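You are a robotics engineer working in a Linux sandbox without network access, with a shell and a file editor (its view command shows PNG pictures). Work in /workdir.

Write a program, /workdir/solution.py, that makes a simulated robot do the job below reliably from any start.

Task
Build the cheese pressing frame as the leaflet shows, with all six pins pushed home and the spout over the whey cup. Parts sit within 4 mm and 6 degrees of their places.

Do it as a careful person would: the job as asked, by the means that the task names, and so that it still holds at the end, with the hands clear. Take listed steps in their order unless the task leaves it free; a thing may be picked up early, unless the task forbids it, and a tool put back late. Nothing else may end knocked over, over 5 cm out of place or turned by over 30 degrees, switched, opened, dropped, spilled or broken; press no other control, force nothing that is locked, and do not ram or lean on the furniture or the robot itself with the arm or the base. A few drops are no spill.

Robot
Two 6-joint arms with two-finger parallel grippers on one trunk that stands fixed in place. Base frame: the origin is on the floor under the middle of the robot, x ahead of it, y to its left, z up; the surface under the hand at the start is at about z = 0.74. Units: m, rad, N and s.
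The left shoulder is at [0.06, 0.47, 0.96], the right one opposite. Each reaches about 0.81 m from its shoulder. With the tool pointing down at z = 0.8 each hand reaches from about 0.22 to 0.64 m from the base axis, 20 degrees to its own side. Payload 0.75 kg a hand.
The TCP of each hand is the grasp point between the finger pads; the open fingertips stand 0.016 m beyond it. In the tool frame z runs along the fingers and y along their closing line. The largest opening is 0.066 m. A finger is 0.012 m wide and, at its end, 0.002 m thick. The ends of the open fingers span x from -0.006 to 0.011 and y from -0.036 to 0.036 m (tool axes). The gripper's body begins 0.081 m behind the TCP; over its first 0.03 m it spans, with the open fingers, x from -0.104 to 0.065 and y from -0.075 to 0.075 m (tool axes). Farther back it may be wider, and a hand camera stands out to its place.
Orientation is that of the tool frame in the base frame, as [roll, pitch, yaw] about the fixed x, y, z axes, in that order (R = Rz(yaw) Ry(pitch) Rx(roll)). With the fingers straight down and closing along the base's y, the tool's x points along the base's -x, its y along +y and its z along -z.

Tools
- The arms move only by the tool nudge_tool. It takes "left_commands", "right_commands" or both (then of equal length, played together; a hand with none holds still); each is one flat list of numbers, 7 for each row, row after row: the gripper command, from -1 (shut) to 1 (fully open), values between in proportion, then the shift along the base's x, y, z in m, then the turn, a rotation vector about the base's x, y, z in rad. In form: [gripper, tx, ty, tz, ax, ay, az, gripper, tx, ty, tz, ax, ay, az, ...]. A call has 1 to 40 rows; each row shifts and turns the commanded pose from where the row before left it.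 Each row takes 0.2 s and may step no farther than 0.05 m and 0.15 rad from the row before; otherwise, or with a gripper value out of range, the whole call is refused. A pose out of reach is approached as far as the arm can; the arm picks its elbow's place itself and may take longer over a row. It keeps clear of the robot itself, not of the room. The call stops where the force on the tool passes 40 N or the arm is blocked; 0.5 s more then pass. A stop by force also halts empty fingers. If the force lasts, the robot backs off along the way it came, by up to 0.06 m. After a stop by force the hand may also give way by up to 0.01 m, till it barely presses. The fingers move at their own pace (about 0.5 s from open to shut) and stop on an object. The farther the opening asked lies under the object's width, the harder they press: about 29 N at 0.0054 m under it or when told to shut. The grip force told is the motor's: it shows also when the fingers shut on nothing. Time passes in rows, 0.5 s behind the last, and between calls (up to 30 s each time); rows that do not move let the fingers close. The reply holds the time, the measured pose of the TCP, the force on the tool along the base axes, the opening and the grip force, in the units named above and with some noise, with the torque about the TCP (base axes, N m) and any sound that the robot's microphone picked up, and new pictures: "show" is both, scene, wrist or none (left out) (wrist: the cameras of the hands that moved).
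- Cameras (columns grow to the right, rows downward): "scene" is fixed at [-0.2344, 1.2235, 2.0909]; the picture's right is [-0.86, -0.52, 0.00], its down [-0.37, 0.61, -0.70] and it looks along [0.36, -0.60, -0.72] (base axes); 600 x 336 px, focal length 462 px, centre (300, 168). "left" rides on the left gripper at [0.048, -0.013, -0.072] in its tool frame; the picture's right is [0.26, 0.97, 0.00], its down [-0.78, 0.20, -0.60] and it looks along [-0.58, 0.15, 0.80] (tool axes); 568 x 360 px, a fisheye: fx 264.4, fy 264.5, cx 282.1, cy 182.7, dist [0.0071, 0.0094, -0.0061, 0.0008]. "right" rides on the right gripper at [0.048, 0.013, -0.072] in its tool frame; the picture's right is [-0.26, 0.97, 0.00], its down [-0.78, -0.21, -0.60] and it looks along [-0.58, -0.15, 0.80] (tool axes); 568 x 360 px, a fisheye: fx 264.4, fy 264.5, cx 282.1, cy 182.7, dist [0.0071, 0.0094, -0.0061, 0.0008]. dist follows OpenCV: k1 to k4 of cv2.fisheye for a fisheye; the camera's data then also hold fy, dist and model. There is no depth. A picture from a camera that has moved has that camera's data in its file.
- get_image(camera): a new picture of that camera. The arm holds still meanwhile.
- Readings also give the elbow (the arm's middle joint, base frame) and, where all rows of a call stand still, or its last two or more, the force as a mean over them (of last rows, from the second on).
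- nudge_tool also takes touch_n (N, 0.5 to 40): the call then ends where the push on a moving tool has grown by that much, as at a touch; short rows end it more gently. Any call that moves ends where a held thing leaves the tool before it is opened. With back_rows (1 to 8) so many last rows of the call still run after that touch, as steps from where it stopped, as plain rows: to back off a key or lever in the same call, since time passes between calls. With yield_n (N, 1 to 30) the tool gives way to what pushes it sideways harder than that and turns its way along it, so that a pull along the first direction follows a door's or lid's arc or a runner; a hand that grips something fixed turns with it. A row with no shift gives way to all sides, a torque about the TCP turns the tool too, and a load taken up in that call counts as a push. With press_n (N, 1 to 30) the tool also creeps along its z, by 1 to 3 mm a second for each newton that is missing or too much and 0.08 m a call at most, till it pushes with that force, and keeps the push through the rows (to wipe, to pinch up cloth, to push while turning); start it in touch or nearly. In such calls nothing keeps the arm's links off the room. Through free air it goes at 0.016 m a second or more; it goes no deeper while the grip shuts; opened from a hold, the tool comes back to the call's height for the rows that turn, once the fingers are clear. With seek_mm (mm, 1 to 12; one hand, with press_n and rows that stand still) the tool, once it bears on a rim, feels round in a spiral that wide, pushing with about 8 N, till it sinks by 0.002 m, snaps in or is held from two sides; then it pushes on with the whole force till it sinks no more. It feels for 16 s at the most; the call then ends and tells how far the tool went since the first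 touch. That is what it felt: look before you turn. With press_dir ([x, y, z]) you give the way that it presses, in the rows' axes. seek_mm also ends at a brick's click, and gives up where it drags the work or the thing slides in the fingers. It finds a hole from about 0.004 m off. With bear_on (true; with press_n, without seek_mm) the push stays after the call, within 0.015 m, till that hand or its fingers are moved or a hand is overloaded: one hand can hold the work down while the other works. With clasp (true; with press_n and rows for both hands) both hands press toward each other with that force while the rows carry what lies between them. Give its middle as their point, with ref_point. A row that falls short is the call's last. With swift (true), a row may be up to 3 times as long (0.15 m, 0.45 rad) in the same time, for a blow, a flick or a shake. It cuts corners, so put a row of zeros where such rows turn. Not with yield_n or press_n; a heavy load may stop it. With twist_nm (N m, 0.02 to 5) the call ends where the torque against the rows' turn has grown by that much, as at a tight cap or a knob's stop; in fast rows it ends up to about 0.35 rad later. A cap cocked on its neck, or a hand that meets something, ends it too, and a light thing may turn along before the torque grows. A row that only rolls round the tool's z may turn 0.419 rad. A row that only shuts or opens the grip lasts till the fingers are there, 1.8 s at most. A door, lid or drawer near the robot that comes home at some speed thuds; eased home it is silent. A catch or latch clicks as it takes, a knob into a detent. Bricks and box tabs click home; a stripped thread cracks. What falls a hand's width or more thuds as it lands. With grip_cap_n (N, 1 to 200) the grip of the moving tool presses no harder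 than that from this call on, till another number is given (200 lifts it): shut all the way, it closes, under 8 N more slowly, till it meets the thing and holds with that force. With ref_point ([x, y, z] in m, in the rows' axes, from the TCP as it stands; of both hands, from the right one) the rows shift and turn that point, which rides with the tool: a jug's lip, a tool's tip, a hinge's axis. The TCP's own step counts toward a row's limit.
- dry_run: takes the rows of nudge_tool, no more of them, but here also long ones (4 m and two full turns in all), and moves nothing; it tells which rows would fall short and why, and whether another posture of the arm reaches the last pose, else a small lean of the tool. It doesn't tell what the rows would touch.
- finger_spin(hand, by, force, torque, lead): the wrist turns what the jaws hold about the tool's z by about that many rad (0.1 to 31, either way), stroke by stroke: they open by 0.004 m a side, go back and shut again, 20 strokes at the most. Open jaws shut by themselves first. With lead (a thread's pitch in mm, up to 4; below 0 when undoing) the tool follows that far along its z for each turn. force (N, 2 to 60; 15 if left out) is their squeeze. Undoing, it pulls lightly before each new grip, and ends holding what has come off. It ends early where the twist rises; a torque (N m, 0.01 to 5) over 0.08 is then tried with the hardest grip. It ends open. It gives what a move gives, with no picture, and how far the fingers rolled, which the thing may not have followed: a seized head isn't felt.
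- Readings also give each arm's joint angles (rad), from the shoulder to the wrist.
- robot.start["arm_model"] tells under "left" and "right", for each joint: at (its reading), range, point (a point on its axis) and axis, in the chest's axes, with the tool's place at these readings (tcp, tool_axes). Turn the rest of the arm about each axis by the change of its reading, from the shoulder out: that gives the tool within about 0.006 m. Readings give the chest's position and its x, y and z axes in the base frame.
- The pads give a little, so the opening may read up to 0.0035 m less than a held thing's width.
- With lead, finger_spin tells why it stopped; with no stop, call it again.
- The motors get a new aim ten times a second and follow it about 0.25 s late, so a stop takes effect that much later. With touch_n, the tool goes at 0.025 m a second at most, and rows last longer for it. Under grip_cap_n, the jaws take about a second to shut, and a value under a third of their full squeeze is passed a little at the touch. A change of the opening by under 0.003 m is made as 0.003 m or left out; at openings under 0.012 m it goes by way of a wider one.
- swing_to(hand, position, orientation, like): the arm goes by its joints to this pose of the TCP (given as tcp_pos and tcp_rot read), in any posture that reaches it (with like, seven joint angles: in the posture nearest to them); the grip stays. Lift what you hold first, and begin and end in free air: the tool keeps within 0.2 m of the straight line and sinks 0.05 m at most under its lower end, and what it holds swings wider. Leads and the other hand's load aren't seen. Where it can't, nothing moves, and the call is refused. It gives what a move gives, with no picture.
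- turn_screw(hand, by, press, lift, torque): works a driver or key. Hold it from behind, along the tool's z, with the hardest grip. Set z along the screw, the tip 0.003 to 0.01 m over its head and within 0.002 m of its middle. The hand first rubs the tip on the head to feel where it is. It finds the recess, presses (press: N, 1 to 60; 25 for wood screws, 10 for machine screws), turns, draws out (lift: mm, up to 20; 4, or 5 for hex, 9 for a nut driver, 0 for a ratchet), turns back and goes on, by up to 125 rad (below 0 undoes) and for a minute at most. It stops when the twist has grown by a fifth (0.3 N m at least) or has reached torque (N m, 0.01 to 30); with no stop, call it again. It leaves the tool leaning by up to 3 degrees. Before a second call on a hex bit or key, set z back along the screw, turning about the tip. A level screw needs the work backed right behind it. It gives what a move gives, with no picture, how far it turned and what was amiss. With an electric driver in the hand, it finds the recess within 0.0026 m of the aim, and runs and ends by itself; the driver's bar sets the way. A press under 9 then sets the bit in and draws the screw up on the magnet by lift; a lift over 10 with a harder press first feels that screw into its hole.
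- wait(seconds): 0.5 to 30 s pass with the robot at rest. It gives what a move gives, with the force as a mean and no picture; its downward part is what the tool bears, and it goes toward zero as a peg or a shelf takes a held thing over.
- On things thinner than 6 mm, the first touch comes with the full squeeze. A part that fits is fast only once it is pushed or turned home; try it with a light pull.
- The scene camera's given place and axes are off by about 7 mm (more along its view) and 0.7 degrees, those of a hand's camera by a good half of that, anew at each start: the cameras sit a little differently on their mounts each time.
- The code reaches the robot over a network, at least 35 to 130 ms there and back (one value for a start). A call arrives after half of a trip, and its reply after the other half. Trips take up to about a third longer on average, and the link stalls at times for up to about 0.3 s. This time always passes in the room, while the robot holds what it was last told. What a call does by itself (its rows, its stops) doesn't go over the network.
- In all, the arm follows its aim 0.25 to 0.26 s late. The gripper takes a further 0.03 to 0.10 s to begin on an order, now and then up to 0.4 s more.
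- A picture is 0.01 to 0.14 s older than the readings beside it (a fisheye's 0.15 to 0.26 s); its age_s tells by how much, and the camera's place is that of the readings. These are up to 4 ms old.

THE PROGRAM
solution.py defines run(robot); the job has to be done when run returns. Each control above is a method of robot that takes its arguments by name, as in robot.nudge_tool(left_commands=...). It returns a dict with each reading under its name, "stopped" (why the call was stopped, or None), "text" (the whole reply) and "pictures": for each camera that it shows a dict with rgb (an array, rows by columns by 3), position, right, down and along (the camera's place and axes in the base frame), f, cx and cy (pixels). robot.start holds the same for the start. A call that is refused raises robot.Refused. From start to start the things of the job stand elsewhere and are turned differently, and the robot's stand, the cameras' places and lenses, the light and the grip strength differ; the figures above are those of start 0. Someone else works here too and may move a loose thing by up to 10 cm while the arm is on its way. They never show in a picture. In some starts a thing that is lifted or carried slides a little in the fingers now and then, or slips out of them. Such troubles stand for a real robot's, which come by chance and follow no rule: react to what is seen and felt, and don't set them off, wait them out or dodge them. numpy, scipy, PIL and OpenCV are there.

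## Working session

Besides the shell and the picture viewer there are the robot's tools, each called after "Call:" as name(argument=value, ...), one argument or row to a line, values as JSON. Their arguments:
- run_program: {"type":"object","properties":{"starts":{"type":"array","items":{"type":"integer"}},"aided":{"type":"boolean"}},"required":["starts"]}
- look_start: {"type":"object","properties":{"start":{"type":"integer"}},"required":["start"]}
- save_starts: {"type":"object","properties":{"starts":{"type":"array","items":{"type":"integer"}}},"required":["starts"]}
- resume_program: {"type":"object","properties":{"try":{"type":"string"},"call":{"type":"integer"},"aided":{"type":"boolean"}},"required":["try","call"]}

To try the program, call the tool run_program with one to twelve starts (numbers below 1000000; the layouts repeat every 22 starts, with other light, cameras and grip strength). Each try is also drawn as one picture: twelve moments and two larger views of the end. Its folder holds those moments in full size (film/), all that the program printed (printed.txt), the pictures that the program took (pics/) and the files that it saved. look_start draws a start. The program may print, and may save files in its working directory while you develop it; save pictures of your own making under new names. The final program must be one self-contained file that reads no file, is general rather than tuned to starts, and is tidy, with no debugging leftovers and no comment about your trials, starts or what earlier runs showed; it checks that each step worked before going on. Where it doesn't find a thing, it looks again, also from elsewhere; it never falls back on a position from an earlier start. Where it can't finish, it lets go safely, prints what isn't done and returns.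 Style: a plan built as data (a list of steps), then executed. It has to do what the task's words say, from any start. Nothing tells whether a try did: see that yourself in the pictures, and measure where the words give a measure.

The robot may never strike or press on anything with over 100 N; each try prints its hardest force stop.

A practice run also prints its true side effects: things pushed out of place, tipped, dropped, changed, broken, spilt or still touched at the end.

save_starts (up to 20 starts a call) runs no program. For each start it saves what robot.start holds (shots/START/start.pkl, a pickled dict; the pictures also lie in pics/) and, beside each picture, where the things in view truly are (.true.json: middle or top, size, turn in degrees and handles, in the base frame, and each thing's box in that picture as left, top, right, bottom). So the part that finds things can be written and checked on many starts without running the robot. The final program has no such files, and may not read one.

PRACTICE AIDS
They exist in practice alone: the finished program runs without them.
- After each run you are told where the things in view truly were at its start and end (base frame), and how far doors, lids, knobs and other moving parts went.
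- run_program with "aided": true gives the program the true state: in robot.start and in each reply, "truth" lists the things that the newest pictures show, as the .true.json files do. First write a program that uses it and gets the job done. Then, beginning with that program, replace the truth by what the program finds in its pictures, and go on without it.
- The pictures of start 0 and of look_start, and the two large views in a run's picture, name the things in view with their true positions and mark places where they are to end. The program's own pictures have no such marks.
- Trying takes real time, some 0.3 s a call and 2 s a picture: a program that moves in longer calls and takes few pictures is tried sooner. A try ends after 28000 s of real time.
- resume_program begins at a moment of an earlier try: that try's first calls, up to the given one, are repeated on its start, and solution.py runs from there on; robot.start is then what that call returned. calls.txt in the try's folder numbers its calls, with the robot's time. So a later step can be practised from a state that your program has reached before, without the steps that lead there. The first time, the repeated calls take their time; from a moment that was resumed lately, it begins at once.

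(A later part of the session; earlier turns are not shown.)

```bash
cd /workdir && wc -l src/*.py && cat src/g_belief.py
```

```text
   130 src/a_geom.py
   160 src/b_shape.py
    40 src/c_hand.py
   236 src/d_view.py
   163 src/e_parts.py
    62 src/f_arm.py
   256 src/g_belief.py
   311 src/h_finder.py
   115 src/i_grips.py
   175 src/j_scene.py
   303 src/k_planner.py
   261 src/l_motion.py
    86 src/m_plan.py
   146 src/n_lookout.py
   353 src/o_fitter.py
   217 src/p_workshop.py
  3014 total


# ---------------------------------------------------------------- what is known

@dataclass(eq=False)
class Thing:
    """A part. Its pose is in the base frame, or in the tool's frame while a hand holds it. A fitted one rests on its mates."""
    kind: str
    pose: np.ndarray
    slot: slice
    holder: str = None
    grip: object = None
    fitted: bool = False
    lost: bool = False
    sightings: int = 0
    misses: tuple = ()      # the holds that have failed to catch it since it was last picked up

    @property
    def shape(self):
        return SHAPES[self.kind]


class Limb:
    """An arm's readings and the estimated errors that lie between them and the true poses."""

    OFFSETS = np.diag(np.array([0.02, 0.012, 0.015, 0.035, 0.035, 0.06]) ** 2)
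    DRIFT = spread(1.3 * MM, 0.3 * DEG)
    MOUNT = spread(3.5 * MM, 0.35 * DEG)

    def __init__(self, side, start, claim):
        self.side, self.chain = side, Chain(side, np.array(start["chest position"]))
        self.offsets, self.drift = np.zeros(6), np.zeros(6)
        self.slots = claim(self.OFFSETS), claim(self.DRIFT), claim(self.MOUNT)
        self.joints, self.gap = self.read(start)
        self.mount = inverse(self.chain.pose(self.joints)) @ View(start["pictures"][side]).pose
        self.table_tone = np.array([-0.31, 0.03, 5.1])
        self.anchors = 0        # the pictures that have tied this arm's camera to the base plate

    def read(self, reply):
        """The joint angles that agree best with the readings of the joints and of the tool's pose, and the jaws' opening."""
        roll, pitch, yaw = reply[self.side + "_tcp_rot"]
        pose = frame(reply[self.side + "_tcp_pos"], rz(yaw) @ ry(pitch) @ rx(roll))
        joints = np.delete(reply[self.side + "_joint angles"], 2)
        weights = 0.55e-3 / np.repeat([0.25 * MM, 1e-3], 3)
        jacobian, miss = self.chain.jacobian(joints) * weights[:, None], step_to(self.chain.pose(joints), pose) * weights
        return joints + np.linalg.solve(jacobian.T @ jacobian + np.eye(6), jacobian.T @ miss), reply[self.side + "_finger_gap"]

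    def tool(self):
        """Where the tool truly is."""
        return nudged(self.chain.pose(self.joints + self.offsets), self.drift)


class Table:
    """A map of where the bare table top has been seen, and the fixtures that follow from it."""

    CELL = 5 * MM

    def __init__(self):
        self.xs, self.ys = np.arange(0.08, 1.1, self.CELL), np.arange(-0.9, 0.9, self.CELL)
        self.grid = np.stack(np.meshgrid(self.xs, self.ys, [TABLE], indexing="ij"), -1)[:, :, 0]
        self.seen, self.bare = (np.zeros(self.grid.shape[:2], bool) for _ in range(2))
        self.fixtures, self.beyond, self.top = [Body(SHAPES["leaflet"], frame([0.58, 0, TABLE]))], [], None

    def place_fixtures(self, base):
        """The leaflet's stand is the gap in the table top behind the base."""
        evidence = np.where(self.bare, 1, -0.6 * self.seen).astype(np.float32)
        stand = np.ones((26, 92), np.float32)
        stand[4:, 4:-4] = -1
        scores = cv2.filter2D(evidence, -1, stand, anchor=(46, 4), borderType=cv2.BORDER_CONSTANT)
        offset = self.grid - base
        scores[(np.abs(offset[..., 0] - 0.24) > 0.1) | (np.abs(offset[..., 1]) > 0.22)] = -np.inf
        corner = self.grid[np.unravel_index(np.argmax(scores), scores.shape)]
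        self.fixtures = [Body(SHAPES["leaflet"], frame(corner))]

    def outline(self, things):
        """The top reaches at least as far as the things on it, and on while whole lines of cells are bare.

        Beyond its right end stands a neighbour's work.
        """
        points = np.vstack([carry(thing.pose, thing.shape.skeleton) for thing in things])
        rows, columns = (slice(index.min(), index.max() + 1) for index in self.cells(points[points[:, 0] < 0.72]))

        def widened(span, shares):
            ends = []
            for start, way in ((span.start, -1), (span.stop - 1, 1)):
                beyond = shares[start::way][1:]
                clear = (beyond > 0.85) & (np.minimum.accumulate(beyond) > 0.4)
                ends.append(start + way * (np.flatnonzero(clear).max(initial=-1) + 1))
            return slice(ends[0], ends[1] + 1)

        rows, columns = widened(rows, self.bare[:, columns].mean(1)), widened(columns, self.bare[rows].mean(0))
        self.top = np.zeros(self.bare.shape, np.uint8)
        self.top[rows, columns] = 1
        self.beyond = [Body(SHAPES["neighbour"], frame([0.53, self.ys[columns.start] - 0.02, TABLE]))]

    def cells(self, points):
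        index = np.rint((points[..., :2] - self.grid[0, 0, :2]) / self.CELL).astype(int)
        return np.clip(index[..., 0], 0, len(self.xs) - 1), np.clip(index[..., 1], 0, len(self.ys) - 1)


class Belief:
    """An extended Kalman filter over the errors of both arms and the poses of all things."""

    FLOOR = spread(0.15 * MM, 0.15 * DEG)

    def __init__(self, start):
        self.cov = np.zeros((0, 0))
        self.limbs = {side: Limb(side, start, self._claim) for side in SIDES}
        self.things, self.hints, self.table = [], [], Table()
        self.rng = np.random.default_rng(0)

    def _claim(self, cov):
        size = len(self.cov)
        self.cov = np.pad(self.cov, (0, 6))
        self.cov[size:, size:] = cov
        return slice(size, size + 6)

    def add(self, kind, pose, cov):
        """Enters a thing that has been found. It takes the place of the nearest lost one of its kind."""
        lost = [thing for thing in self.things if thing.kind == kind and thing.lost]
        if not lost:
            self.things.append(Thing(kind, pose, self._claim(cov)))
            return self.things[-1]
        thing = min(lost, key=lambda thing: np.linalg.norm(thing.pose[:3, 3] - pose[:3, 3]))
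        thing.lost, thing.fitted, thing.sightings = False, False, 0
        self.restate(thing, pose, np.zeros((6, len(self.cov))), cov)
        return thing

    def known(self):
        return [thing for thing in self.things if not thing.lost]

    def of_kind(self, kind):
        return [thing for thing in self.known() if thing.kind == kind]

    def missing(self, kind):
        return KINDS[kind].count - len(self.of_kind(kind))

    def occupied(self, kind, pose, others=()):
        """Whether a thing at this pose would lie deep in a known one."""
        core = carry(pose, KINDS[kind].core)
        bodies = [Body(thing.shape, self.pose(thing)) for thing in self.things
                  if not thing.lost and not (thing.kind in FIXED and kind in ("pin", "peg"))]
        for body in bodies + self.table.fixtures + list(others):
            distances = body.shape.distance(carry(inverse(body.pose), core))
            if (distances < 0).mean() > 0.25 or distances.min() < -6 * MM:
                return True
        return False

    def pose(self, thing):
        return self.limbs[thing.holder].tool() @ thing.pose if thing.holder else thing.pose

    def camera(self, side):
        return self.limbs[side].tool() @ self.limbs[side].mount

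    def hand_bodies(self, side):
        limb = self.limbs[side]
        return [Body(finger_shape(limb.gap), limb.tool()), Body(PALM, limb.tool())]

    # Slopes tell how a pose (as a step in the base frame) depends on the whole state.

    def tool_slopes(self, side, point=None):
        limb = self.limbs[side]
        slopes = np.zeros((6, len(self.cov)))
        slopes[:, limb.slots[0]], slopes[:, limb.slots[1]] = limb.chain.jacobian(limb.joints + limb.offsets), np.eye(6)
        return slopes if point is None else leverage(limb.tool()[:3, 3], point) @ slopes

    def camera_slopes(self, side, point):
        limb, slopes = self.limbs[side], self.tool_slopes(side, point)
        slopes[:, limb.slots[2]] = leverage(self.camera(side)[:3, 3], point) @ both(limb.tool()[:3, :3])
        return slopes

    def slopes(self, thing, point=None):
        origin = self.pose(thing)[:3, 3]
        slopes = self.tool_slopes(thing.holder, origin) if thing.holder else np.zeros((6, len(self.cov)))
        slopes[:, thing.slot] = both(self.limbs[thing.holder].tool()[:3, :3]) if thing.holder else np.eye(6)
        return slopes if point is None else leverage(origin, point) @ slopes

    def doubt(self, slopes):
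        return slopes @ self.cov @ slopes.T + spread(0.02 * MM, 0.02 * DEG)

    def absorb(self, slopes, information, pull, floor=FLOOR):
        """Takes in a measurement of the step that the slopes describe, trusting it no better than the floor."""
        damping = np.linalg.inv(np.eye(6) + information @ floor)
        information, pull = damping @ information, damping @ pull
        link = self.cov @ slopes.T
        gain = link @ np.linalg.inv(np.eye(6) + information @ slopes @ link)
        change = gain @ pull
        self.cov = self.cov - gain @ information @ link.T
        self.cov = (self.cov + self.cov.T) / 2
        for limb in self.limbs.values():
            limb.offsets = limb.offsets + change[limb.slots[0]]
            limb.drift = limb.drift + change[limb.slots[1]]
            limb.mount = nudged(limb.mount, change[limb.slots[2]])
        for thing in self.things:
            thing.pose = nudged(thing.pose, change[thing.slot])

    def restate(self, thing, pose, slopes, cov):
        """Gives a thing a new pose that hangs on the state by the slopes, with some doubt of its own."""
        rows = slopes @ self.cov
        self.cov[thing.slot, :], self.cov[:, thing.slot] = rows, rows.T
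        self.cov[thing.slot, thing.slot] = rows @ slopes.T + cov
        thing.pose = pose

    def loosen(self, thing, cov):
        """Adds doubt, given in the base frame, to a thing's pose."""
        axes = both(self.limbs[thing.holder].tool()[:3, :3]) if thing.holder else np.eye(6)
        self.cov[thing.slot, thing.slot] += axes.T @ cov @ axes

    def attach(self, thing, side, grip):
        """The jaws have shut on a thing: they centre it and line it up with their pads."""
        tool = self.limbs[side].tool()
        slopes = both(tool[:3, :3].T) @ (self.slopes(thing) - self.tool_slopes(side, thing.pose[:3, 3]))
        pose, nominal = inverse(tool) @ thing.pose, inverse(grip.tool)
        back = leverage(grip.pad, pose[:3, 3])
        shaken = spread(np.array([0.5, 3, 0.5]) * MM, np.array([12 if grip.makeshift else 4, 1.2, 4]) * DEG)
        self.restate(thing, pose, slopes, back @ shaken @ back.T)
        thing.holder, thing.grip, thing.fitted = side, grip, False
        slopes = np.zeros((6, len(self.cov)))
        slopes[:, thing.slot] = np.linalg.inv(back)
        firm = (0 if grip.makeshift else 1) / ((4 if thing.kind == "dish" else 1.2) * DEG) ** 2
        information = np.diag([0, 1 / (0.5 * MM) ** 2, 0, firm, 0, firm])
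        self.absorb(slopes, information, information @ slopes[:, thing.slot] @ step_to(pose, nominal))

    def detach(self, thing, cov):
        pose, slopes = self.pose(thing), self.slopes(thing)
        thing.holder = None
        self.restate(thing, pose, slopes, cov)

    def tie(self, thing, mate, pose, cov):
        """Takes a thing to be at a pose that hangs on a mate, give or take the covariance."""
        self.restate(thing, pose, self.slopes(mate, pose[:3, 3]), cov)

    def lay_pins(self):
        """A pin's roll does not show, so it is taken to lie level; and no pin lies in the table."""
        for pin in self.of_kind("pin"):
            if not (pin.holder or pin.fitted) and abs(pin.pose[2, 0]) < 0.9:
                beside = unit(np.cross(EZ, pin.pose[:3, 0]))
                pin.pose = frame(pin.pose[:3, 3], np.column_stack([pin.pose[:3, 0], beside, np.cross(pin.pose[:3, 0], beside)]))
                points = carry(pin.pose, pin.shape.skeleton)
                lowest = points[np.argmin(points[:, 2])]
                if lowest[2] < TABLE - 0.3 * MM:
                    information = np.diag([0, 0, 1 / (0.5 * MM) ** 2, 0, 0, 0])
                    self.absorb(self.slopes(pin, lowest), information, information[2] * (TABLE - lowest[2]))

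    def held(self, side):
        return next((thing for thing in self.things if thing.holder == side), None)

    def read(self, reply):
        """Takes in new readings. The farther an arm has gone, the more of its drift is new."""
        for limb in self.limbs.values():
            joints, limb.gap = limb.read(reply)
            keep = np.exp(-np.linalg.norm(joints - limb.joints) / 0.5)
            limb.joints, limb.drift, slot = joints, limb.drift * keep, limb.slots[1]
            self.cov[slot, :] *= keep
            self.cov[:, slot] *= keep
            self.cov[slot, slot] += (1 - keep ** 2) * limb.DRIFT
```

```bash
cd /workdir && cat src/h_finder.py
```

```text
# ---------------------------------------------------------------- finding things

# Colours as warmth, greenness and lightness (logarithms; the table sets the white balance): means and spreads.
COLOURS = {
    "white": ((0.0, 0.01, 0.3), (0.14, 0.07, 0.45)), "brown": ((0.53, 0.025, -0.3), (0.24, 0.06, 0.55)),
    "pale": ((0.5, 0.1, 0.05), (0.24, 0.07, 0.3)), "cheese": ((0.4, 0.14, 0.15), (0.25, 0.1, 0.4)),
    "blue": ((-0.8, 0.0, -0.2), (0.24, 0.08, 0.42)), "yellow": ((0.88, 0.3, -0.4), (0.35, 0.14, 0.5)),
    "dark": ((-0.02, 0.01, -0.7), (0.14, 0.06, 0.35)), "red": ((0.87, -0.32, -0.25), (0.3, 0.14, 0.45)),
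}
LYING = np.array([[0, 0, 1.0], [1, 0, 0], [0, 1, 0]])


def scattered(features, count):
    """Indices of rows that lie far apart."""
    chosen, apart = [], np.full(len(features), np.inf)
    for _ in range(min(count, len(features))):
        chosen.append(int(np.argmax(apart)))
        apart = np.minimum(apart, np.linalg.norm(features - features[chosen[-1]], axis=1))
    return chosen


class Kind:
    """How a kind of thing looks, and how it lies on the table."""

    def __init__(self, name, colour, sweep, rotation=np.eye(3), count=1, coloured=lambda x, y, z: True):
        """The sweep is the range of turns on the table, in degrees, that a search has to try."""
        self.name, self.shape, self.colour, self.sweep, self.count = name, SHAPES[name], colour, sweep * DEG, count
        low, high = self.shape.bounds
        points = np.random.default_rng(0).uniform(low - 9 * MM, high + 9 * MM, (12000, 3))
        depth, painted = self.shape.distance(points), coloured(*points.T / MM)
        core, halo = points[painted & (depth < -1.2 * MM)], points[painted & (depth > 5 * MM) & (depth < 9 * MM)]
        self.core, self.halo = core[:40], halo[scattered(halo, 80)]
        turned = self.shape.skeleton @ rotation.T
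        middle = (turned.min(0) + turned.max(0)) / 2
        self.resting = frame([-middle[0], -middle[1], -turned[:, 2].min()], rotation)

    def at(self, x, y, yaw):
        return frame([x, y, TABLE], rz(yaw)) @ self.resting

    def stencil(self):
        """Some of the level edges that show from above when it lies: their points and headings."""
        eye = carry(inverse(self.resting), [0.01, 0.02, 3.0])
        points, tangents = self.shape.edges(eye)
        keep = ~self.shape.hides(eye, points + self.resting[2, :3] * 0.6 * MM)
        points, tangents = carry(self.resting, points), tangents @ self.resting[:3, :3].T
        keep &= (np.abs(tangents[:, 2]) < 0.4) & (points[:, 2] > 0.5 * MM) & (points[:, 2] < 0.07)
        points, headings = points[keep], np.arctan2(tangents[keep, 1], tangents[keep, 0])
        chosen = scattered(np.column_stack([points, 0.01 * np.cos(2 * headings), 0.01 * np.sin(2 * headings)]), 48)
        return points[chosen], headings[chosen]

    def yaws(self):
        reach = np.linalg.norm(self.stencil[0][:, :2], axis=1).max()
        count = max(1, int(self.sweep / min(0.006 / reach, 12 * DEG)))
        return (np.arange(count) / count - 0.5) * self.sweep

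    def doubt(self, wide):
        """How far its pose may differ from a supposed one on the table. Pins and the peg may lie on other things."""
        height, tilt = {"pin": (6 * MM, 10 * DEG), "peg": (3 * MM, 0.5 * DEG)}.get(self.name, (0.3 * MM, 0.3 * DEG))
        return spread([wide, wide, height], [tilt, tilt, wide / MM * DEG])


KINDS = {kind.name: kind for kind in (
    Kind("base", "brown", 120, coloured=lambda x, y, z: (z < 18) & (x > -64)),
    Kind("pin rest", "white", 180), Kind("guide bar", "brown", 180), Kind("lever", "brown", 360),
    Kind("tall post", "pale", 360, LYING), Kind("short post", "pale", 360, LYING), Kind("plunger", "white", 360, LYING),
    Kind("dish", "white", 360), Kind("mould", "cheese", 0, coloured=lambda x, y, z: (z > 34) & (np.hypot(x, y) < 18)),
    Kind("follower", "blue", 0), Kind("cup", "yellow", 0), Kind("peg", "yellow", 0), Kind("large weight", "dark", 0),
    Kind("middling weight", "dark", 0), Kind("small weight", "dark", 0),
    Kind("pin", "red", 360, count=6, coloured=lambda x, y, z: x < -2),
)}
TOPPLED = Kind("peg", "yellow", 360, ry(8.9 * DEG) @ LYING)


class Overhead:
    """A view laid flat at a few levels, telling how near each cell is to an edge of each heading."""

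    CELL, HEADINGS, BORDER = 3 * MM, 12, 56
    LEVELS = np.array([5, 11, 18, 27, 40, 58]) * MM

    def __init__(self, shot):
        self.shot, self.view = shot, shot.view
        centre = self.view.pose[:2, 3] + 0.3 * self.view.pose[:2, 2]
        self.xs, self.ys = (np.arange(max(c - 0.38, low), min(c + 0.38, high), self.CELL)
                            for c, low, high in zip(centre, (0.1, -0.75), (0.95, 0.8)))
        self.grid = np.stack(np.meshgrid(self.xs, self.ys, [TABLE], indexing="ij"), -1)[:, :, 0]
        self.pixels = [self.view.project(self.grid + EZ * level) for level in self.LEVELS]
        self.nearness, self.likeness = functools.cache(self._nearness), functools.cache(self._likeness)

    def _nearness(self, level):
        view, pixels = self.view, self.pixels[level]
        along_x, along_y = np.gradient(pixels, axis=(0, 1))
        area = np.abs(along_x[..., 0] * along_y[..., 1] - along_x[..., 1] * along_y[..., 0])
        distances = view.lookup(view.chamfer().transpose(1, 2, 0), pixels)
        maps = []
        for angle in np.arange(self.HEADINGS) * np.pi / self.HEADINGS:
            tangent = np.cos(angle) * along_x + np.sin(angle) * along_y
            bins = np.rint(np.arctan2(tangent[..., :1], -tangent[..., 1:]) / np.pi * View.BINS).astype(int) % View.BINS
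            width = np.maximum(0.8 * area / (np.linalg.norm(tangent, axis=-1) + 1e-9), 1.1)
            maps.append(np.exp(-0.5 * (np.take_along_axis(distances, bins, 2)[..., 0] / width) ** 2))
        maps = np.array(maps, np.float32)
        return np.pad((maps - 0.5 * maps.mean(0)) * view.shows(pixels), ((0, 0), (self.BORDER,) * 2, (self.BORDER,) * 2))

    def _likeness(self, level, colour):
        pixels = self.pixels[level]
        return np.pad((self.shot.likeness(pixels, colour) * self.view.shows(pixels)).astype(np.float32), self.BORDER)

    def propose(self, kind, count):
        """The best few poses for a kind of thing lying on the table."""
        (points, headings), core = kind.stencil, carry(kind.resting, kind.core[:16])
        levels, core_levels = (np.abs(p[:, 2:] - self.LEVELS).argmin(1) for p in (points, core))
        rows, columns = self.grid.shape[:2]
        best, best_yaw = np.zeros((rows, columns), np.float32), np.zeros((rows, columns))
        for yaw in kind.yaws():
            cells, core_cells = (np.rint(p @ rz(yaw)[:2].T / self.CELL).astype(int) + self.BORDER for p in (points, core))
            bins = np.rint((headings + yaw) / np.pi * self.HEADINGS).astype(int) % self.HEADINGS
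            edge = sum(self.nearness(level)[k, i:i + rows, j:j + columns] for level, k, (i, j) in zip(levels, bins, cells))
            fill = sum(self.likeness(level, kind.colour)[i:i + rows, j:j + columns] for level, (i, j) in zip(core_levels, core_cells))
            score = edge / len(points) * np.minimum(fill / len(core) / 0.4, 1)
            best_yaw[score > best] = yaw
            np.maximum(best, score, out=best)
        for _ in range(count):
            i, j = np.unravel_index(np.argmax(best), best.shape)
            if best[i, j] < 0.18:
                return
            best[max(i - 3, 0):i + 4, max(j - 3, 0):j + 4] = 0
            yield kind.at(self.xs[i], self.ys[j], best_yaw[i, j])


@dataclass(eq=False)
class Candidate:
    """A thing that a picture seems to show."""
    kind: Kind
    start: np.ndarray
    found: Fit
    whole: float
    merit: float

    @property
    def pose(self):
        return nudged(self.start, self.found.step)


class Shot:
    """A picture of a hand's camera, taken at the pose that the belief holds, and what can be learned from it."""

    def __init__(self, belief, side, picture):
        self.belief, self.side, self.view = belief, side, View(picture)
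        limb = belief.limbs[side]
        self.open = self.view.free.copy()
        self._mask_fingers()
        red, green, blue = np.log(self.view.smooth + 10).transpose(2, 0, 1)
        self.tones = np.dstack([red - blue, green - (red + blue) / 2, (red + green + blue) / 3])
        table = (self.beyond > 0) & (red - blue < -0.12) & (np.abs(self.tones[..., 1]) < 0.12) & (blue > 4.5)
        self.clipped = self.view.smooth.max(2) > 247
        if table.sum() > 6000:
            limb.table_tone[2] = np.median(self.tones[table, 2])
        if (table & ~self.clipped).sum() > 6000:
            limb.table_tone[:2] = np.median(self.tones[table & ~self.clipped, :2], axis=0)
        self.tones -= (limb.table_tone - (-0.31, 0.03, 0)) * (0.6, 0.6, 1)

    def _mask_fingers(self):
        limb, view = self.belief.limbs[self.side], self.view
        view.pose = limb.mount
        grid = np.stack(np.meshgrid(np.arange(0.5, view.width, 2), np.arange(0.5, view.height, 2)), -1)
        eye = limb.mount[:3, 3]
        hidden = finger_shape(limb.gap).hides(eye, eye + 0.2 * view.rays(grid.reshape(-1, 2)), 0.6 * MM)
        hidden = cv2.resize(hidden.reshape(grid.shape[:2]).astype(np.uint8), (view.width, view.height))
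        self.beyond = self.open & (1 - hidden)
        self.refresh()

    def refresh(self, thing=None):
        """Brings the view up to the belief. Only a thing in this hand can lie in front of the fingers."""
        self.view.pose = self.belief.camera(self.side)
        self.view.free = self.open if thing is not None and thing.holder == self.side else self.beyond

    def screens(self, but=None):
        belief = self.belief
        bodies = [Body(thing.shape, belief.pose(thing)) for thing in belief.things if thing is not but and not thing.lost]
        if but is not None and but.holder == self.side:
            bodies.append(belief.hand_bodies(self.side)[0])
        return bodies + belief.hand_bodies(other_side(self.side)) + belief.table.fixtures

    def likeness(self, pixels, colour):
        """How well pixels match a colour. Overexposed ones may be paler."""
        (mean, wide), tones = np.array(COLOURS[colour]), self.view.lookup(self.tones, pixels)
        plain, pale = ((((tones - mean * fade) / wide) ** 2).sum(-1) for fade in (1, np.array([0.5, 0.7, 1])))
        return np.exp(-0.5 * np.where(self.view.lookup(self.clipped, pixels), np.minimum(plain, pale), plain))

    def well_placed(self, thing_pose, shape):
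        """Whether the camera is near enough to a thing, and high enough over it, to judge what it is."""
        ray = self.view.pose[:3, 3] - carry(thing_pose, shape.ball[0])
        return np.linalg.norm(ray) < 0.46 and unit(ray)[2] > 0.72

    def _in_sight(self, points, screens, margin=0.0):
        seen, eye = self.view.shows(self.view.project(points)), self.view.pose[:3, 3]
        for screen in screens:
            into = inverse(screen.pose)
            seen &= ~screen.shape.hides(carry(into, eye), carry(into, points), margin)
        return seen

    def colouring(self, kind, pose, screens):
        """How much of the thing is in sight, how well that has its colour, and how much the colour spills over."""
        body = Body(kind.shape, pose)
        screens = in_the_way(self.view, body, screens)
        core, halo = carry(pose, kind.core), carry(pose, kind.halo)
        seen = self._in_sight(core, screens)
        fill = self.likeness(self.view.project(core[seen]), kind.colour).mean() if seen.any() else 0.0
        whole = min(seen.mean(), self.view.shows(self.view.project(carry(pose, kind.shape.skeleton))).mean())
        beside = self._in_sight(2 * halo - self.view.pose[:3, 3], screens + [body], 3 * MM)
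        spill = np.sort(self.likeness(self.view.project(halo[beside]), kind.colour))[-3:].mean() if beside.any() else 0.0
        return whole, fill, spill

    def map_table(self):
        """Notes where the picture shows the bare table."""
        table = self.belief.table
        self.refresh()
        pixels = self.view.project(table.grid)
        warmth, greenness, lightness = self.view.lookup(self.tones, pixels).transpose(2, 0, 1)
        near = self.view.shows(pixels) & (np.linalg.norm(table.grid - self.view.pose[:3, 3], axis=2) < 0.6)
        table.seen |= near
        table.bare |= near & (warmth < -0.13) & (np.abs(greenness - 0.02) < 0.08) & (lightness > -0.4)
        for base in self.belief.of_kind("base"):
            table.place_fixtures(base.pose[:3, 3])

    def calibrate(self):
        """Finds the camera's place on the hand from the edges of the fingers."""
        belief, limb = self.belief, self.belief.limbs[self.side]
        self.view.free = self.open
        slopes = belief.tool_slopes(self.side) - belief.camera_slopes(self.side, limb.tool()[:3, 3])
        found = fit(self.view, belief.hand_bodies(self.side)[0], belief.doubt(slopes), [], belief.rng)
        if found and found.agreement > 0.6:
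            belief.absorb(slopes, found.information, found.pull, spread(0.3 * MM, 0.4 * DEG))
        self._mask_fingers()

    def learn(self, thing, found):
        belief, pose = self.belief, self.belief.pose(thing)
        origin, middle = pose[:3, 3], carry(pose, found.middle)
        floor = (1.5 if thing.kind == "pin rest" else 0.05) * MM + 0.0012 * np.linalg.norm(middle - self.view.pose[:3, 3])
        back = leverage(middle, origin)
        belief.absorb(belief.slopes(thing) - belief.camera_slopes(self.side, origin), found.information, found.pull,
                      back @ spread(floor, floor / thing.shape.ball[1]) @ back.T)
        thing.sightings += 1

    def track(self, thing, slack=None):
        """Fits a known thing, if need be with some slack, and learns from it. True if it shows, False if it should but does not."""
        belief, pose, kind = self.belief, self.belief.pose(thing), KINDS[thing.kind]
        self.refresh(thing)
        prior = belief.doubt(belief.slopes(thing) - belief.camera_slopes(self.side, pose[:3, 3]))
        loose = not (thing.holder or thing.fitted or thing.kind == "base")
        slacks = [np.zeros((6, 6))] + ([slack] * 2 if slack is not None else [kind.doubt(4 * MM)] * loose)
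        screens, fits, verdict = self.screens(thing), [], None
        for slack in slacks:
            found = fit(self.view, Body(thing.shape, pose), prior + slack, screens, belief.rng)
            if found is None or found.extent < 12:
                break
            whole, fill, _ = self.colouring(kind, nudged(pose, found.step), screens)
            surprise = found.step @ np.linalg.solve(prior + slack, found.step)
            if found.weakest > 0.3 and surprise < 40 and (fill > 0.08 or whole < 0.3 or found.agreement > 0.78 or not loose):
                fits.append((found.agreement - 0.06 * slack.any(), found, slack))
            verdict = False if whole >= 0.8 or loose and found.extent > 60 and found.agreement < 0.22 else None
            if fits and fits[-1][0] > 0.62 or loose and verdict is None:
                break
        merit, found, slack = max(fits, key=lambda one: one[0], default=(0, None, None))
        if merit < (0.46 if thing.holder or len(slacks) > 2 else 0.54):
            return verdict
        belief.loosen(thing, slack)
        self.learn(thing, found)
        return True

    def track_all(self, slacks):
        """Fits all things, the large and sure ones first, and returns what track() says of each."""
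        things = [thing for thing in self.belief.things if not thing.lost]
        things.sort(key=lambda thing: (thing.kind != "base", thing in slacks, -thing.shape.ball[1]))
        return {thing: self.track(thing, slacks.get(thing)) for thing in things}

    def candidates(self, overhead, kind):
        belief, screens = self.belief, self.screens()
        for pose in overhead.propose(kind, 2 * kind.count + 1):
            if belief.occupied(kind.name, pose):
                continue
            camera = belief.doubt(belief.camera_slopes(self.side, pose[:3, 3]))
            found = fit(self.view, Body(kind.shape, pose), camera + kind.doubt(30 * MM), screens, belief.rng,
                        camera + kind.doubt(2.5 * MM))
            if found and found.extent > 14:
                whole, fill, spill = self.colouring(kind, nudged(pose, found.step), screens)
                merit = found.agreement - 1.5 * max(0.62 - found.weakest, 0) - max(0.45 - fill, 0) - 0.25 * max(spill - 0.4, 0) * (kind.name not in FIXED)
                yield Candidate(kind, pose, found, whole, merit)

    def discover(self, names, merit=0.66, whole=0.96):
        """Looks for missing things of these kinds and adds those that show clearly."""
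        belief = self.belief
        self.refresh()
        kinds = [kind for kind in (*KINDS.values(), TOPPLED) if kind.name in names and belief.missing(kind.name)]
        overhead = Overhead(self) if kinds else None
        found = [one for kind in kinds for one in self.candidates(overhead, kind)]
        claimed = []
        for one in sorted(found, key=lambda one: -(one.merit - 0.5) * one.found.extent):
            name = one.kind.name
            if one.merit < merit - 0.08 or not belief.missing(name) or belief.occupied(name, one.pose, claimed):
                continue
            plain = one.whole >= whole and self.well_placed(one.pose, one.kind.shape)
            if one.merit > merit and (one.whole > 0.6 if name in FIXED else plain):
                thing = belief.add(name, one.start, one.kind.doubt(30 * MM))
                self.learn(thing, one.found)
            else:
                claimed.append(Body(one.kind.shape, one.pose))
                belief.hints.append(one)
        self.refresh()
```

```bash
cd /workdir && cat src/o_fitter.py
```

```text
# ---------------------------------------------------------------- handling parts

class Fitter(Lookout):
    """The skills that take a part, set it down and fit it."""

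    SQUEEZE = {"cup": 14}
    LIFTING_REACH = {"large weight": 0.63, "middling weight": 0.68}
    HOLE_SEARCH = [(0, 0), (1, 0), (0, 1), (0, -1), (-1, 0), (0, 0)]
    SLOT_SEARCH = [(back, 0) for back in (0, 1, 0, 1, -1, 2, 0, 1, -2, 3, 0, -1)]

    def __init__(self, robot):
        super().__init__(robot)
        self.parts = {}     # what is in its place, by name

    def poses(self):
        """Where each part is, or will be once it is fitted."""
        poses = {name: self.belief.pose(thing) for name, thing in self.parts.items()}
        for step in PLAN:
            if step.name not in poses:
                poses[step.name] = seat_of(step, poses).pose
        return poses

    def seat(self, step, height=0.0, anchor=None):
        return seat_of(step, self.poses(), tuple(self.parts.values()), height, anchor)

    def sight(self, side, thing):
        """Looks at a loose thing, which has to be about where it was thought to be."""
        before = thing.pose
        self.belief.loosen(thing, spread([0.7 * MM, 0.7 * MM, 0.2 * MM], [0.2 * DEG, 0.2 * DEG, 1 * DEG]))
        shown = self.look(side).get(thing)
        moved = farthest(thing.shape, before, thing.pose)
        if shown is False and not thing.fitted or moved > 8 * MM:
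            thing.lost = shown is False and (thing.lost or moved < 2 * MM)
            raise Setback(f"the {thing.kind} is not where it was")
        return shown

    def holding(self, thing):
        gap = self.belief.limbs[thing.holder].gap
        return max(thing.grip.width - 4.5 * MM, 1 * MM) < gap < thing.grip.width + (7 if thing.grip.makeshift else 3) * MM

    def check_grip(self, thing):
        if not self.holding(thing):
            raise Setback(f"the jaws stand at {self.belief.limbs[thing.holder].gap / MM:.1f} mm on the {thing.kind}")

    def take(self, thing, pick):
        """Grips a part."""
        belief, hand, grip = self.belief, self.use(pick.side), pick.grip

        def grasp():
            return thing.pose @ pick.symmetry @ grip.tool

        hand.travel_to(backed(grasp(), BACK_OFF))
        roomy = Scene(belief, hand.side).room(hand.limb.joints + hand.limb.offsets, MAX_GAP)[1] > 3 * MM
        if roomy and hand.opening < MAX_GAP:
            hand.jaws(MAX_GAP)
        shown = self.sight(hand.side, thing)
        hand.jaws(pick.gap)
        hand.glide(backed(grasp(), 22 * MM))
        if not (self.sight(hand.side, thing) or shown or thing.fitted):
            thing.lost = True
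            raise Setback(f"the {thing.kind} does not show")
        hand.glide(backed(grasp(), 12 * MM))
        for goal in backed(grasp(), 5 * MM), grasp(), grasp():
            if np.linalg.norm(hand.miss(goal, carry(goal, grip.pad))) > (1.2 if grip.makeshift else 1.8) * MM:
                hand.steer(goal, carry(goal, grip.pad), goal[:3, 2])
        hand.jaws(0.0, grip_cap_n=self.SQUEEZE.get(thing.kind, 200))
        thing.pose, fitted = thing.pose @ pick.symmetry, thing.fitted
        belief.attach(thing, hand.side, grip)
        thing.misses = () if self.holding(thing) else (*thing.misses, pick)
        if thing.misses:
            thing.fitted = fitted
            self.let_go(thing, KINDS[thing.kind].doubt(4 * MM), pick.gap)
            raise Setback(f"the jaws have not caught the {thing.kind}")

    def drag(self, thing):
        """Slides a heavy part nearer and lets go of it, if the arm is stretched out too far to lift it. Returns whether it has."""
        hand, place = self.hands[thing.holder], self.belief.pose(thing)[:3, 3]
        far = np.linalg.norm((place - hand.limb.chain.shoulder)[:2]) > self.LIFTING_REACH.get(thing.kind, np.inf)
        dragged = far and place[2] < TABLE + 0.05 and hand.pull_in()
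        if dragged:
            self.leave(thing)
        return dragged

    def draw(self, thing, berth):
        """Draws a held part out of its berth."""
        hand = self.hands[thing.holder]
        hand.glide(shifted(hand.limb.tool(), (berth.depth + STAND_OFF) * berth.way))
        self.check_grip(thing)

    def watch(self, thing, slip=1.0, side=None):
        """Looks how a part sits in the fingers now, with the same hand unless a side is given."""
        tool = self.belief.limbs[thing.holder].tool()
        back = leverage(carry(tool, thing.grip.pad), self.belief.pose(thing)[:3, 3])
        swinging = spread(0, (0, 0, 2.5 * DEG * (thing.kind == "dish")), self.belief.pose(thing)[:3, :3])
        sliding = back @ (spread(np.array([1, 0.15, 1]) * MM, np.array([0.3, 2, 0.3]) * DEG, tool[:3, :3]) + swinging) @ back.T
        self.belief.loosen(thing, slip ** 2 * sliding)
        return self.look(side or thing.holder, slacks={thing: 36 * sliding}).get(thing)

    def tool_for(self, thing, pose):
        return pose @ inverse(thing.pose)

    def bring(self, thing, berth):
        """Carries a held part to where it stands off from a berth."""
        hand = self.use(thing.holder)
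        for _ in range(3):
            grip = replace(thing.grip, tool=inverse(thing.pose))
            hold = holds(Scene(self.belief, hand.side, alone=True), thing.kind, berth, [grip], False).get(grip)
            if hold is None:
                raise Setback(f"the {thing.kind} cannot be placed as it is held")
            before = thing.pose = thing.pose @ inverse(hold.symmetry)
            hand.travel_to(self.tool_for(thing, shifted(berth.pose, (berth.depth + STAND_OFF) * berth.way)))
            self.check_grip(thing)
            self.watch(thing, 2.0)
            if farthest(thing.shape, before, thing.pose) < 6 * MM:
                return

    def let_go(self, thing, cov, opening=None):
        hand = self.hands[thing.holder]
        self.belief.detach(thing, cov)
        hand.jaws(opening or opening_for(thing.grip.width))
        hand.back_off(BACK_OFF)
        return hand

    def put(self, thing, spot):
        """Sets a held part down on the table."""
        hand = self.hands[thing.holder]
        self.bring(thing, spot)
        hand.glide(self.tool_for(thing, shifted(spot.pose, 8 * MM * EZ)))
        bodies = Body(thing.shape, self.belief.pose(thing)), self.belief.hand_bodies(hand.side)[0]
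        lowest = min(carry(body.pose, body.shape.skeleton)[:, 2].min() for body in bodies)
        hand.push(shifted(hand.limb.tool(), (TABLE - lowest) * EZ), -0.7 * EZ)
        self.leave(thing)

    def leave(self, thing):
        """Lets go of a part that stands on the table."""
        hand = self.hands[thing.holder]
        hand.relax()
        self.let_go(thing, KINDS[thing.kind].doubt(2 * MM) + spread(1 * MM, 1 * DEG))
        self.look(hand.side)

    def height(self, thing, step, mouth=None):
        """How far a part stands out from its seat: on the whole, or at one mouth."""
        seat, tips = self.seat(step), np.array([one.tip for one in step.mouths if mouth in (None, one)]) * MM
        return ((carry(self.belief.pose(thing), tips) - carry(seat.pose, tips)) @ seat.way).mean()

    def line(self, thing, step, mouth, aside=np.zeros(3)):
        """For any height, the tool's pose that holds a part in line with a mouth, and where the part's tip is then."""
        def at(height):
            pose = shifted(self.seat(step, height, mouth).pose, aside)
            return self.tool_for(thing, pose), carry(pose, np.array(mouth.tip) * MM)

        return at

    def enter(self, thing, step, mouth):
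        """Lines a part up with a mouth and starts it in. Where it meets the rim, it tries a little to each side, against its slip first."""
        hand, depth, way, gripped = self.hands[thing.holder], mouth.depth * MM, self.seat(step).way, thing.pose
        pin, lever, bar = (thing.kind == kind for kind in ("pin", "lever", "guide bar"))
        over, inside = depth + (4 if pin else 3) * MM, max(depth - (15 if pin else 8) * MM, -1 * MM)
        enough, outer, slip = min(inside + 4 * MM, (depth + inside) / 2), step.mouths[0].depth * MM, np.zeros(3)
        for attempt, (back, aside) in enumerate(self.SLOT_SEARCH if lever else self.HOLE_SEARCH):
            line = self.line(thing, step, mouth, (aside * np.cross(way, slip) - back * slip) * (2 if pin else 0.5 if lever else 0.9) * MM)
            ready = line(over)[0]
            if bar and mouth is step.mouths[0]:     # it hides the posts until it is held aside
                hand.glide(shifted(ready, np.array([-45, 0, 14]) * MM))
                self.unsettle()
                self.watch(thing)
            run_up = hand.run_up(ready, 12 * MM * way) if mouth is step.mouths[0] else min(10 * MM, (outer - over) / 4) * way
            hand.glide(shifted(ready, run_up), 4 * MM)
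            self.watch(thing, 1.0 if attempt else 0.5)
            if step.helped:
                self.steady(self.parts["lever"])
            hand.close_in(*line(over), way, (0.45, 0.55, 1), (0.9 if pin else 0.65) * MM)
            if lever or bar:        # they would turn in the jaws at a firm push
                hand.dip(line, way, enough - 1.5 * MM)
            elif hand.slide(line, way, inside, 4 if pin else 2.5, pin) > enough and attempt and depth > 10 * MM and not pin:
                hand.relax()
                hand.seek(-way, 8)
            if not pin:
                self.watch(thing)
            height = self.height(thing, step, mouth)
            if height < enough:
                return
            if not attempt:
                slip = unit(-hand.miss(*line(height)) * (EX if lever else 1))
            hand.relax()
            self.unsettle()
            if abs(step_to(gripped, thing.pose)[4]) > 12 * DEG:
                break
        hand.glide(shifted(hand.limb.tool(), (outer + STAND_OFF - height) * way))
        thing.grip = replace(thing.grip, makeshift=True)
        raise Setback(f"the {thing.kind} does not go in")

    def hold_up(self, lever):
        """Takes the tipped lever in the right hand and raises it, while the left hand's camera looks on."""
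        planner, grips, raised = Planner(self.belief, lever), {"right": steadying_grips()}, replace(self.seat(RAISED), depth=-20 * MM)
        pick = cheapest(planner.serve(replace(raised, pose=lever.pose), True, grips), planner.serve(raised, False, grips))[1]
        if pick is None:
            raise Setback("the right hand cannot get at the lever")
        self.take(lever, pick)
        self.watch(lever)
        self.inspect("left", carry(raised.pose, [0, 0.05, 0.01]), 0.2, 20, axis=FRONT)
        self.steady(lever)

    def steady(self, lever):
        """Brings the hole of the lever that is held up in line with the post's, as the left hand's camera sees it."""
        hand, line = self.hands["right"], self.line(lever, RAISED, RAISED.mouths[-1])
        with contextlib.suppress(Setback):
            for slack in (1, 1, 1.2, 1.4, 1.7, 2.2):
                miss, droop = hand.miss(*line(0)), step_to(hand.limb.tool(), line(0)[0])[3]
                if abs(miss[1]) < slack * MM and -1.3 * slack * MM < miss[2] < 3 * MM and droop > -2 * DEG:
                    return
                if abs(droop) > 1 * DEG:
                    hand.push(line(2 * MM)[0], -0.1 * EZ)
                hand.close_in(*line(-1 * MM), EX, (), 0.7 * MM)
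                self.watch(lever, 1.0, "left")
        self.lower(lever, TIPPED)
        raise Setback("the lever does not line up with the post")

    def lower(self, lever, step):
        """Lets the lever down, and lets go of it. The step tells how it should lie then."""
        with contextlib.suppress(Setback):
            self.hands["right"].push(self.tool_for(lever, self.seat(step, 2 * MM).pose), -0.1 * EZ)
        self.release(lever, step)

    def unsettle(self):
        """The parts have some play in their seats, and may have shifted at a touch."""
        for part in self.parts.values():
            if part.kind != "base":
                sinking = 1.5 * MM if part.kind == "peg" or "weight" in part.kind else 0.1 * MM
                self.belief.loosen(part, spread([0.3 * MM, 0.3 * MM, sinking], 0.5 * DEG))

    def engaged(self, thing, step):
        """Whether a part is well inside its outer mouth."""
        height, mouth = self.height(thing, step), step.mouths[0]
        tip, seat = np.mean([one.tip for one in step.mouths], 0) * MM, self.seat(step, height)
        aside = np.cross(carry(self.belief.pose(thing), tip) - carry(seat.pose, tip), seat.way)
        return -8 * MM < height < (mouth.depth - 6) * MM and mouth.depth > 10 and np.linalg.norm(aside) < 5 * MM

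    def fit(self, thing, step):
        """Brings a held part into its seat, mouth by mouth."""
        hand, seat = self.hands[thing.holder], self.seat(step)
        if self.engaged(thing, step):
            thing.pose = thing.pose @ max(GRIPS[thing.kind][1], key=lambda turned: np.sum((self.belief.pose(thing) @ turned * seat.pose)[:3, :3]))
        else:
            self.bring(thing, seat)
        pin = thing.kind == "pin"
        for mouth, following in zip(step.mouths, step.mouths[1:] + (None,)):
            if self.height(thing, step, mouth) > mouth.depth * MM - 3 * MM:
                self.enter(thing, step, mouth)
            goal = (following.depth + 20 if following else 0.5 if pin else -1) * MM
            if self.height(thing, step) > goal + 2.5 * MM:
                hand.slide(self.line(thing, step, mouth), seat.way, goal, 7, pin, 1.2 * MM)

    def release(self, thing, step):
        """Lets go of a part in its seat."""
        self.parts.pop(step.name, None)
        self.hands[thing.holder].relax()
        if thing.kind != "pin":
            self.watch(thing)
        height = max(self.height(thing, step), 0) * (thing.kind == "pin")
        hand = self.let_go(thing, np.zeros((6, 6)))
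        self.unsettle()
        thing.fitted = True
        self.finish(hand, thing, step, height)

    def finish(self, hand, thing, step, height, pokes=((1.2, 3), (2.2, 5), (3, 8))):
        """Makes sure that a part is in its seat. A pin that stands out by more than a limit (mm) is poked with the force beside it."""
        sure = self.review(hand, thing, step, height)
        for limit, force in pokes:
            if thing.kind == "pin" and self.engaged(thing, step) and (not sure or self.height(thing, step) > limit * MM):
                self.review(self.poke(thing, step, force), thing, step, 1 * MM)
                sure = True
        if self.flaw(thing, step) > 1:
            raise Setback(f"the {thing.kind} is not in its place")
        self.parts[step.name] = thing

    def poke(self, thing, step, force):
        """Pushes a pin home by its knob, with the fingers shut."""
        seat, out = self.seat(step), max(self.height(thing, step), 0)
        end = carry(seat.pose, KNOB_END)
        side, home = prod(self.belief, thing, end, seat, out + 14 * MM)
        if side is None:
            raise Setback("no fingertip can get at the pin")
        hand = self.use(side)

        def line(height):
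            return shifted(home, height * seat.way), end + height * seat.way

        hand.jaws(0.0)
        hand.travel_to(line(out + 14 * MM)[0])
        self.look(side)
        hand.close_in(*line(out + 4 * MM), seat.way, (0.6, 1), 1.5 * MM)
        for push in np.linspace(1, force, 4):
            hand.push(line(out - 1 * MM)[0], -push * seat.way)
            out = max(-hand.miss(*line(0)) @ seat.way, -3 * MM)
        hand.relax()
        hand.steer(*line(10 * MM), seat.way)
        hand.back_off(40 * MM)
        hand.jaws(0.5 * MAX_GAP)
        self.unsettle()
        return hand

    def flaw(self, thing, step):
        """How far a part is from its seat, as a share of what will do. If it seems too deep, its mate lies lower than was thought."""
        deep = np.clip(self.height(thing, step), -5 * MM, 0) * (len(step.mouths) == 1)
        seat, centre = self.seat(step, deep).pose @ (SAG if thing.kind == "pin" else np.eye(4)), thing.shape.ball[0]
        angle = turn_of(thing.pose[:3, :3] @ seat[:3, :3].T)
        if len(GRIPS[thing.kind][1]) > 2:
            angle = np.cross(angle, seat[:3, 0 if thing.kind == "pin" else 2])
        shift = np.linalg.norm(carry(thing.pose, centre) - carry(seat, centre))
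        return max(shift / (3.5 * MM), np.linalg.norm(angle) / ((7 if thing.kind == "pin" else 4) * DEG))

    def outlook(self, hand, thing, count):
        """The side, the direction and the leeway (degrees) of the view that best shows whether a part is in its seat, after so many others."""
        if thing.kind == "lever":
            return self.nearer(thing.pose[:3, 3] + 0.1 * EY), FRONT, 20
        if thing.kind == "pin":
            return hand.side, unit(EZ - 0.7 * hand.limb.chain.sign * EY - 0.45 * count * EX), 18
        return hand.side, EZ, 25 if thing.kind == "dish" else 55

    def review(self, hand, thing, step, height):
        """Looks at a part that should stand out from its seat by about a height.

        If it is not there, it is looked for where it was let go of, and then on the table.
        """
        seat, tried, (pin, dish, lever) = self.seat(step, height), [], (thing.kind == kind for kind in ("pin", "dish", "lever"))
        pose, left, mate = seat.pose @ (SAG if pin else np.eye(4)), thing.pose, self.parts[step.mouths[0].mate]
        axes, target = np.column_stack([*across(seat.way), seat.way]), carry(pose, SPOUT if dish else thing.shape.ball[0])
        doubt = spread(np.array([0.6, 0.6, 2]) * MM, np.array([1.5, 1.5, 6 if dish else 1.5]) * DEG, axes)
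        self.belief.tie(thing, mate, pose, doubt + lever * spread((0, 2 * MM, 0), (5 * DEG, 0, 0)))
        slack, anew = spread(np.array([2, 2, 8]) * MM, 4 * DEG, axes), pin or dish or lever
        shown = None if anew else self.look(hand.side, slacks={thing: slack}).get(thing)
        for count in range(2 + anew):
            if not shown or not pin and 1 < self.flaw(thing, step) < 2:
                side, axis, within = self.outlook(hand, thing, count)
                seen = self.inspect(side, target, 0.15 + thing.shape.ball[1], within, tried, axis, slacks={thing: (1 + count) * slack})
                if not shown and seen.get(thing) is not None:
                    shown = seen[thing]
        if shown is False and farthest(thing.shape, left, pose) > 4 * MM:
            self.belief.tie(thing, mate, left, doubt)
            if self.study(thing.shape, left, slacks={thing: 2 * slack}).get(thing):
                return True
            self.belief.tie(thing, mate, pose, doubt)
        if shown is False:
            thing.lost = True
            self.find(thing.kind)
            if not thing.lost:
                raise Setback(f"the {thing.kind} has dropped out of its place")
            thing.lost = False
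            print(f"{step.name}: it does not show clearly in its place, and lies nowhere else")
        return shown
```

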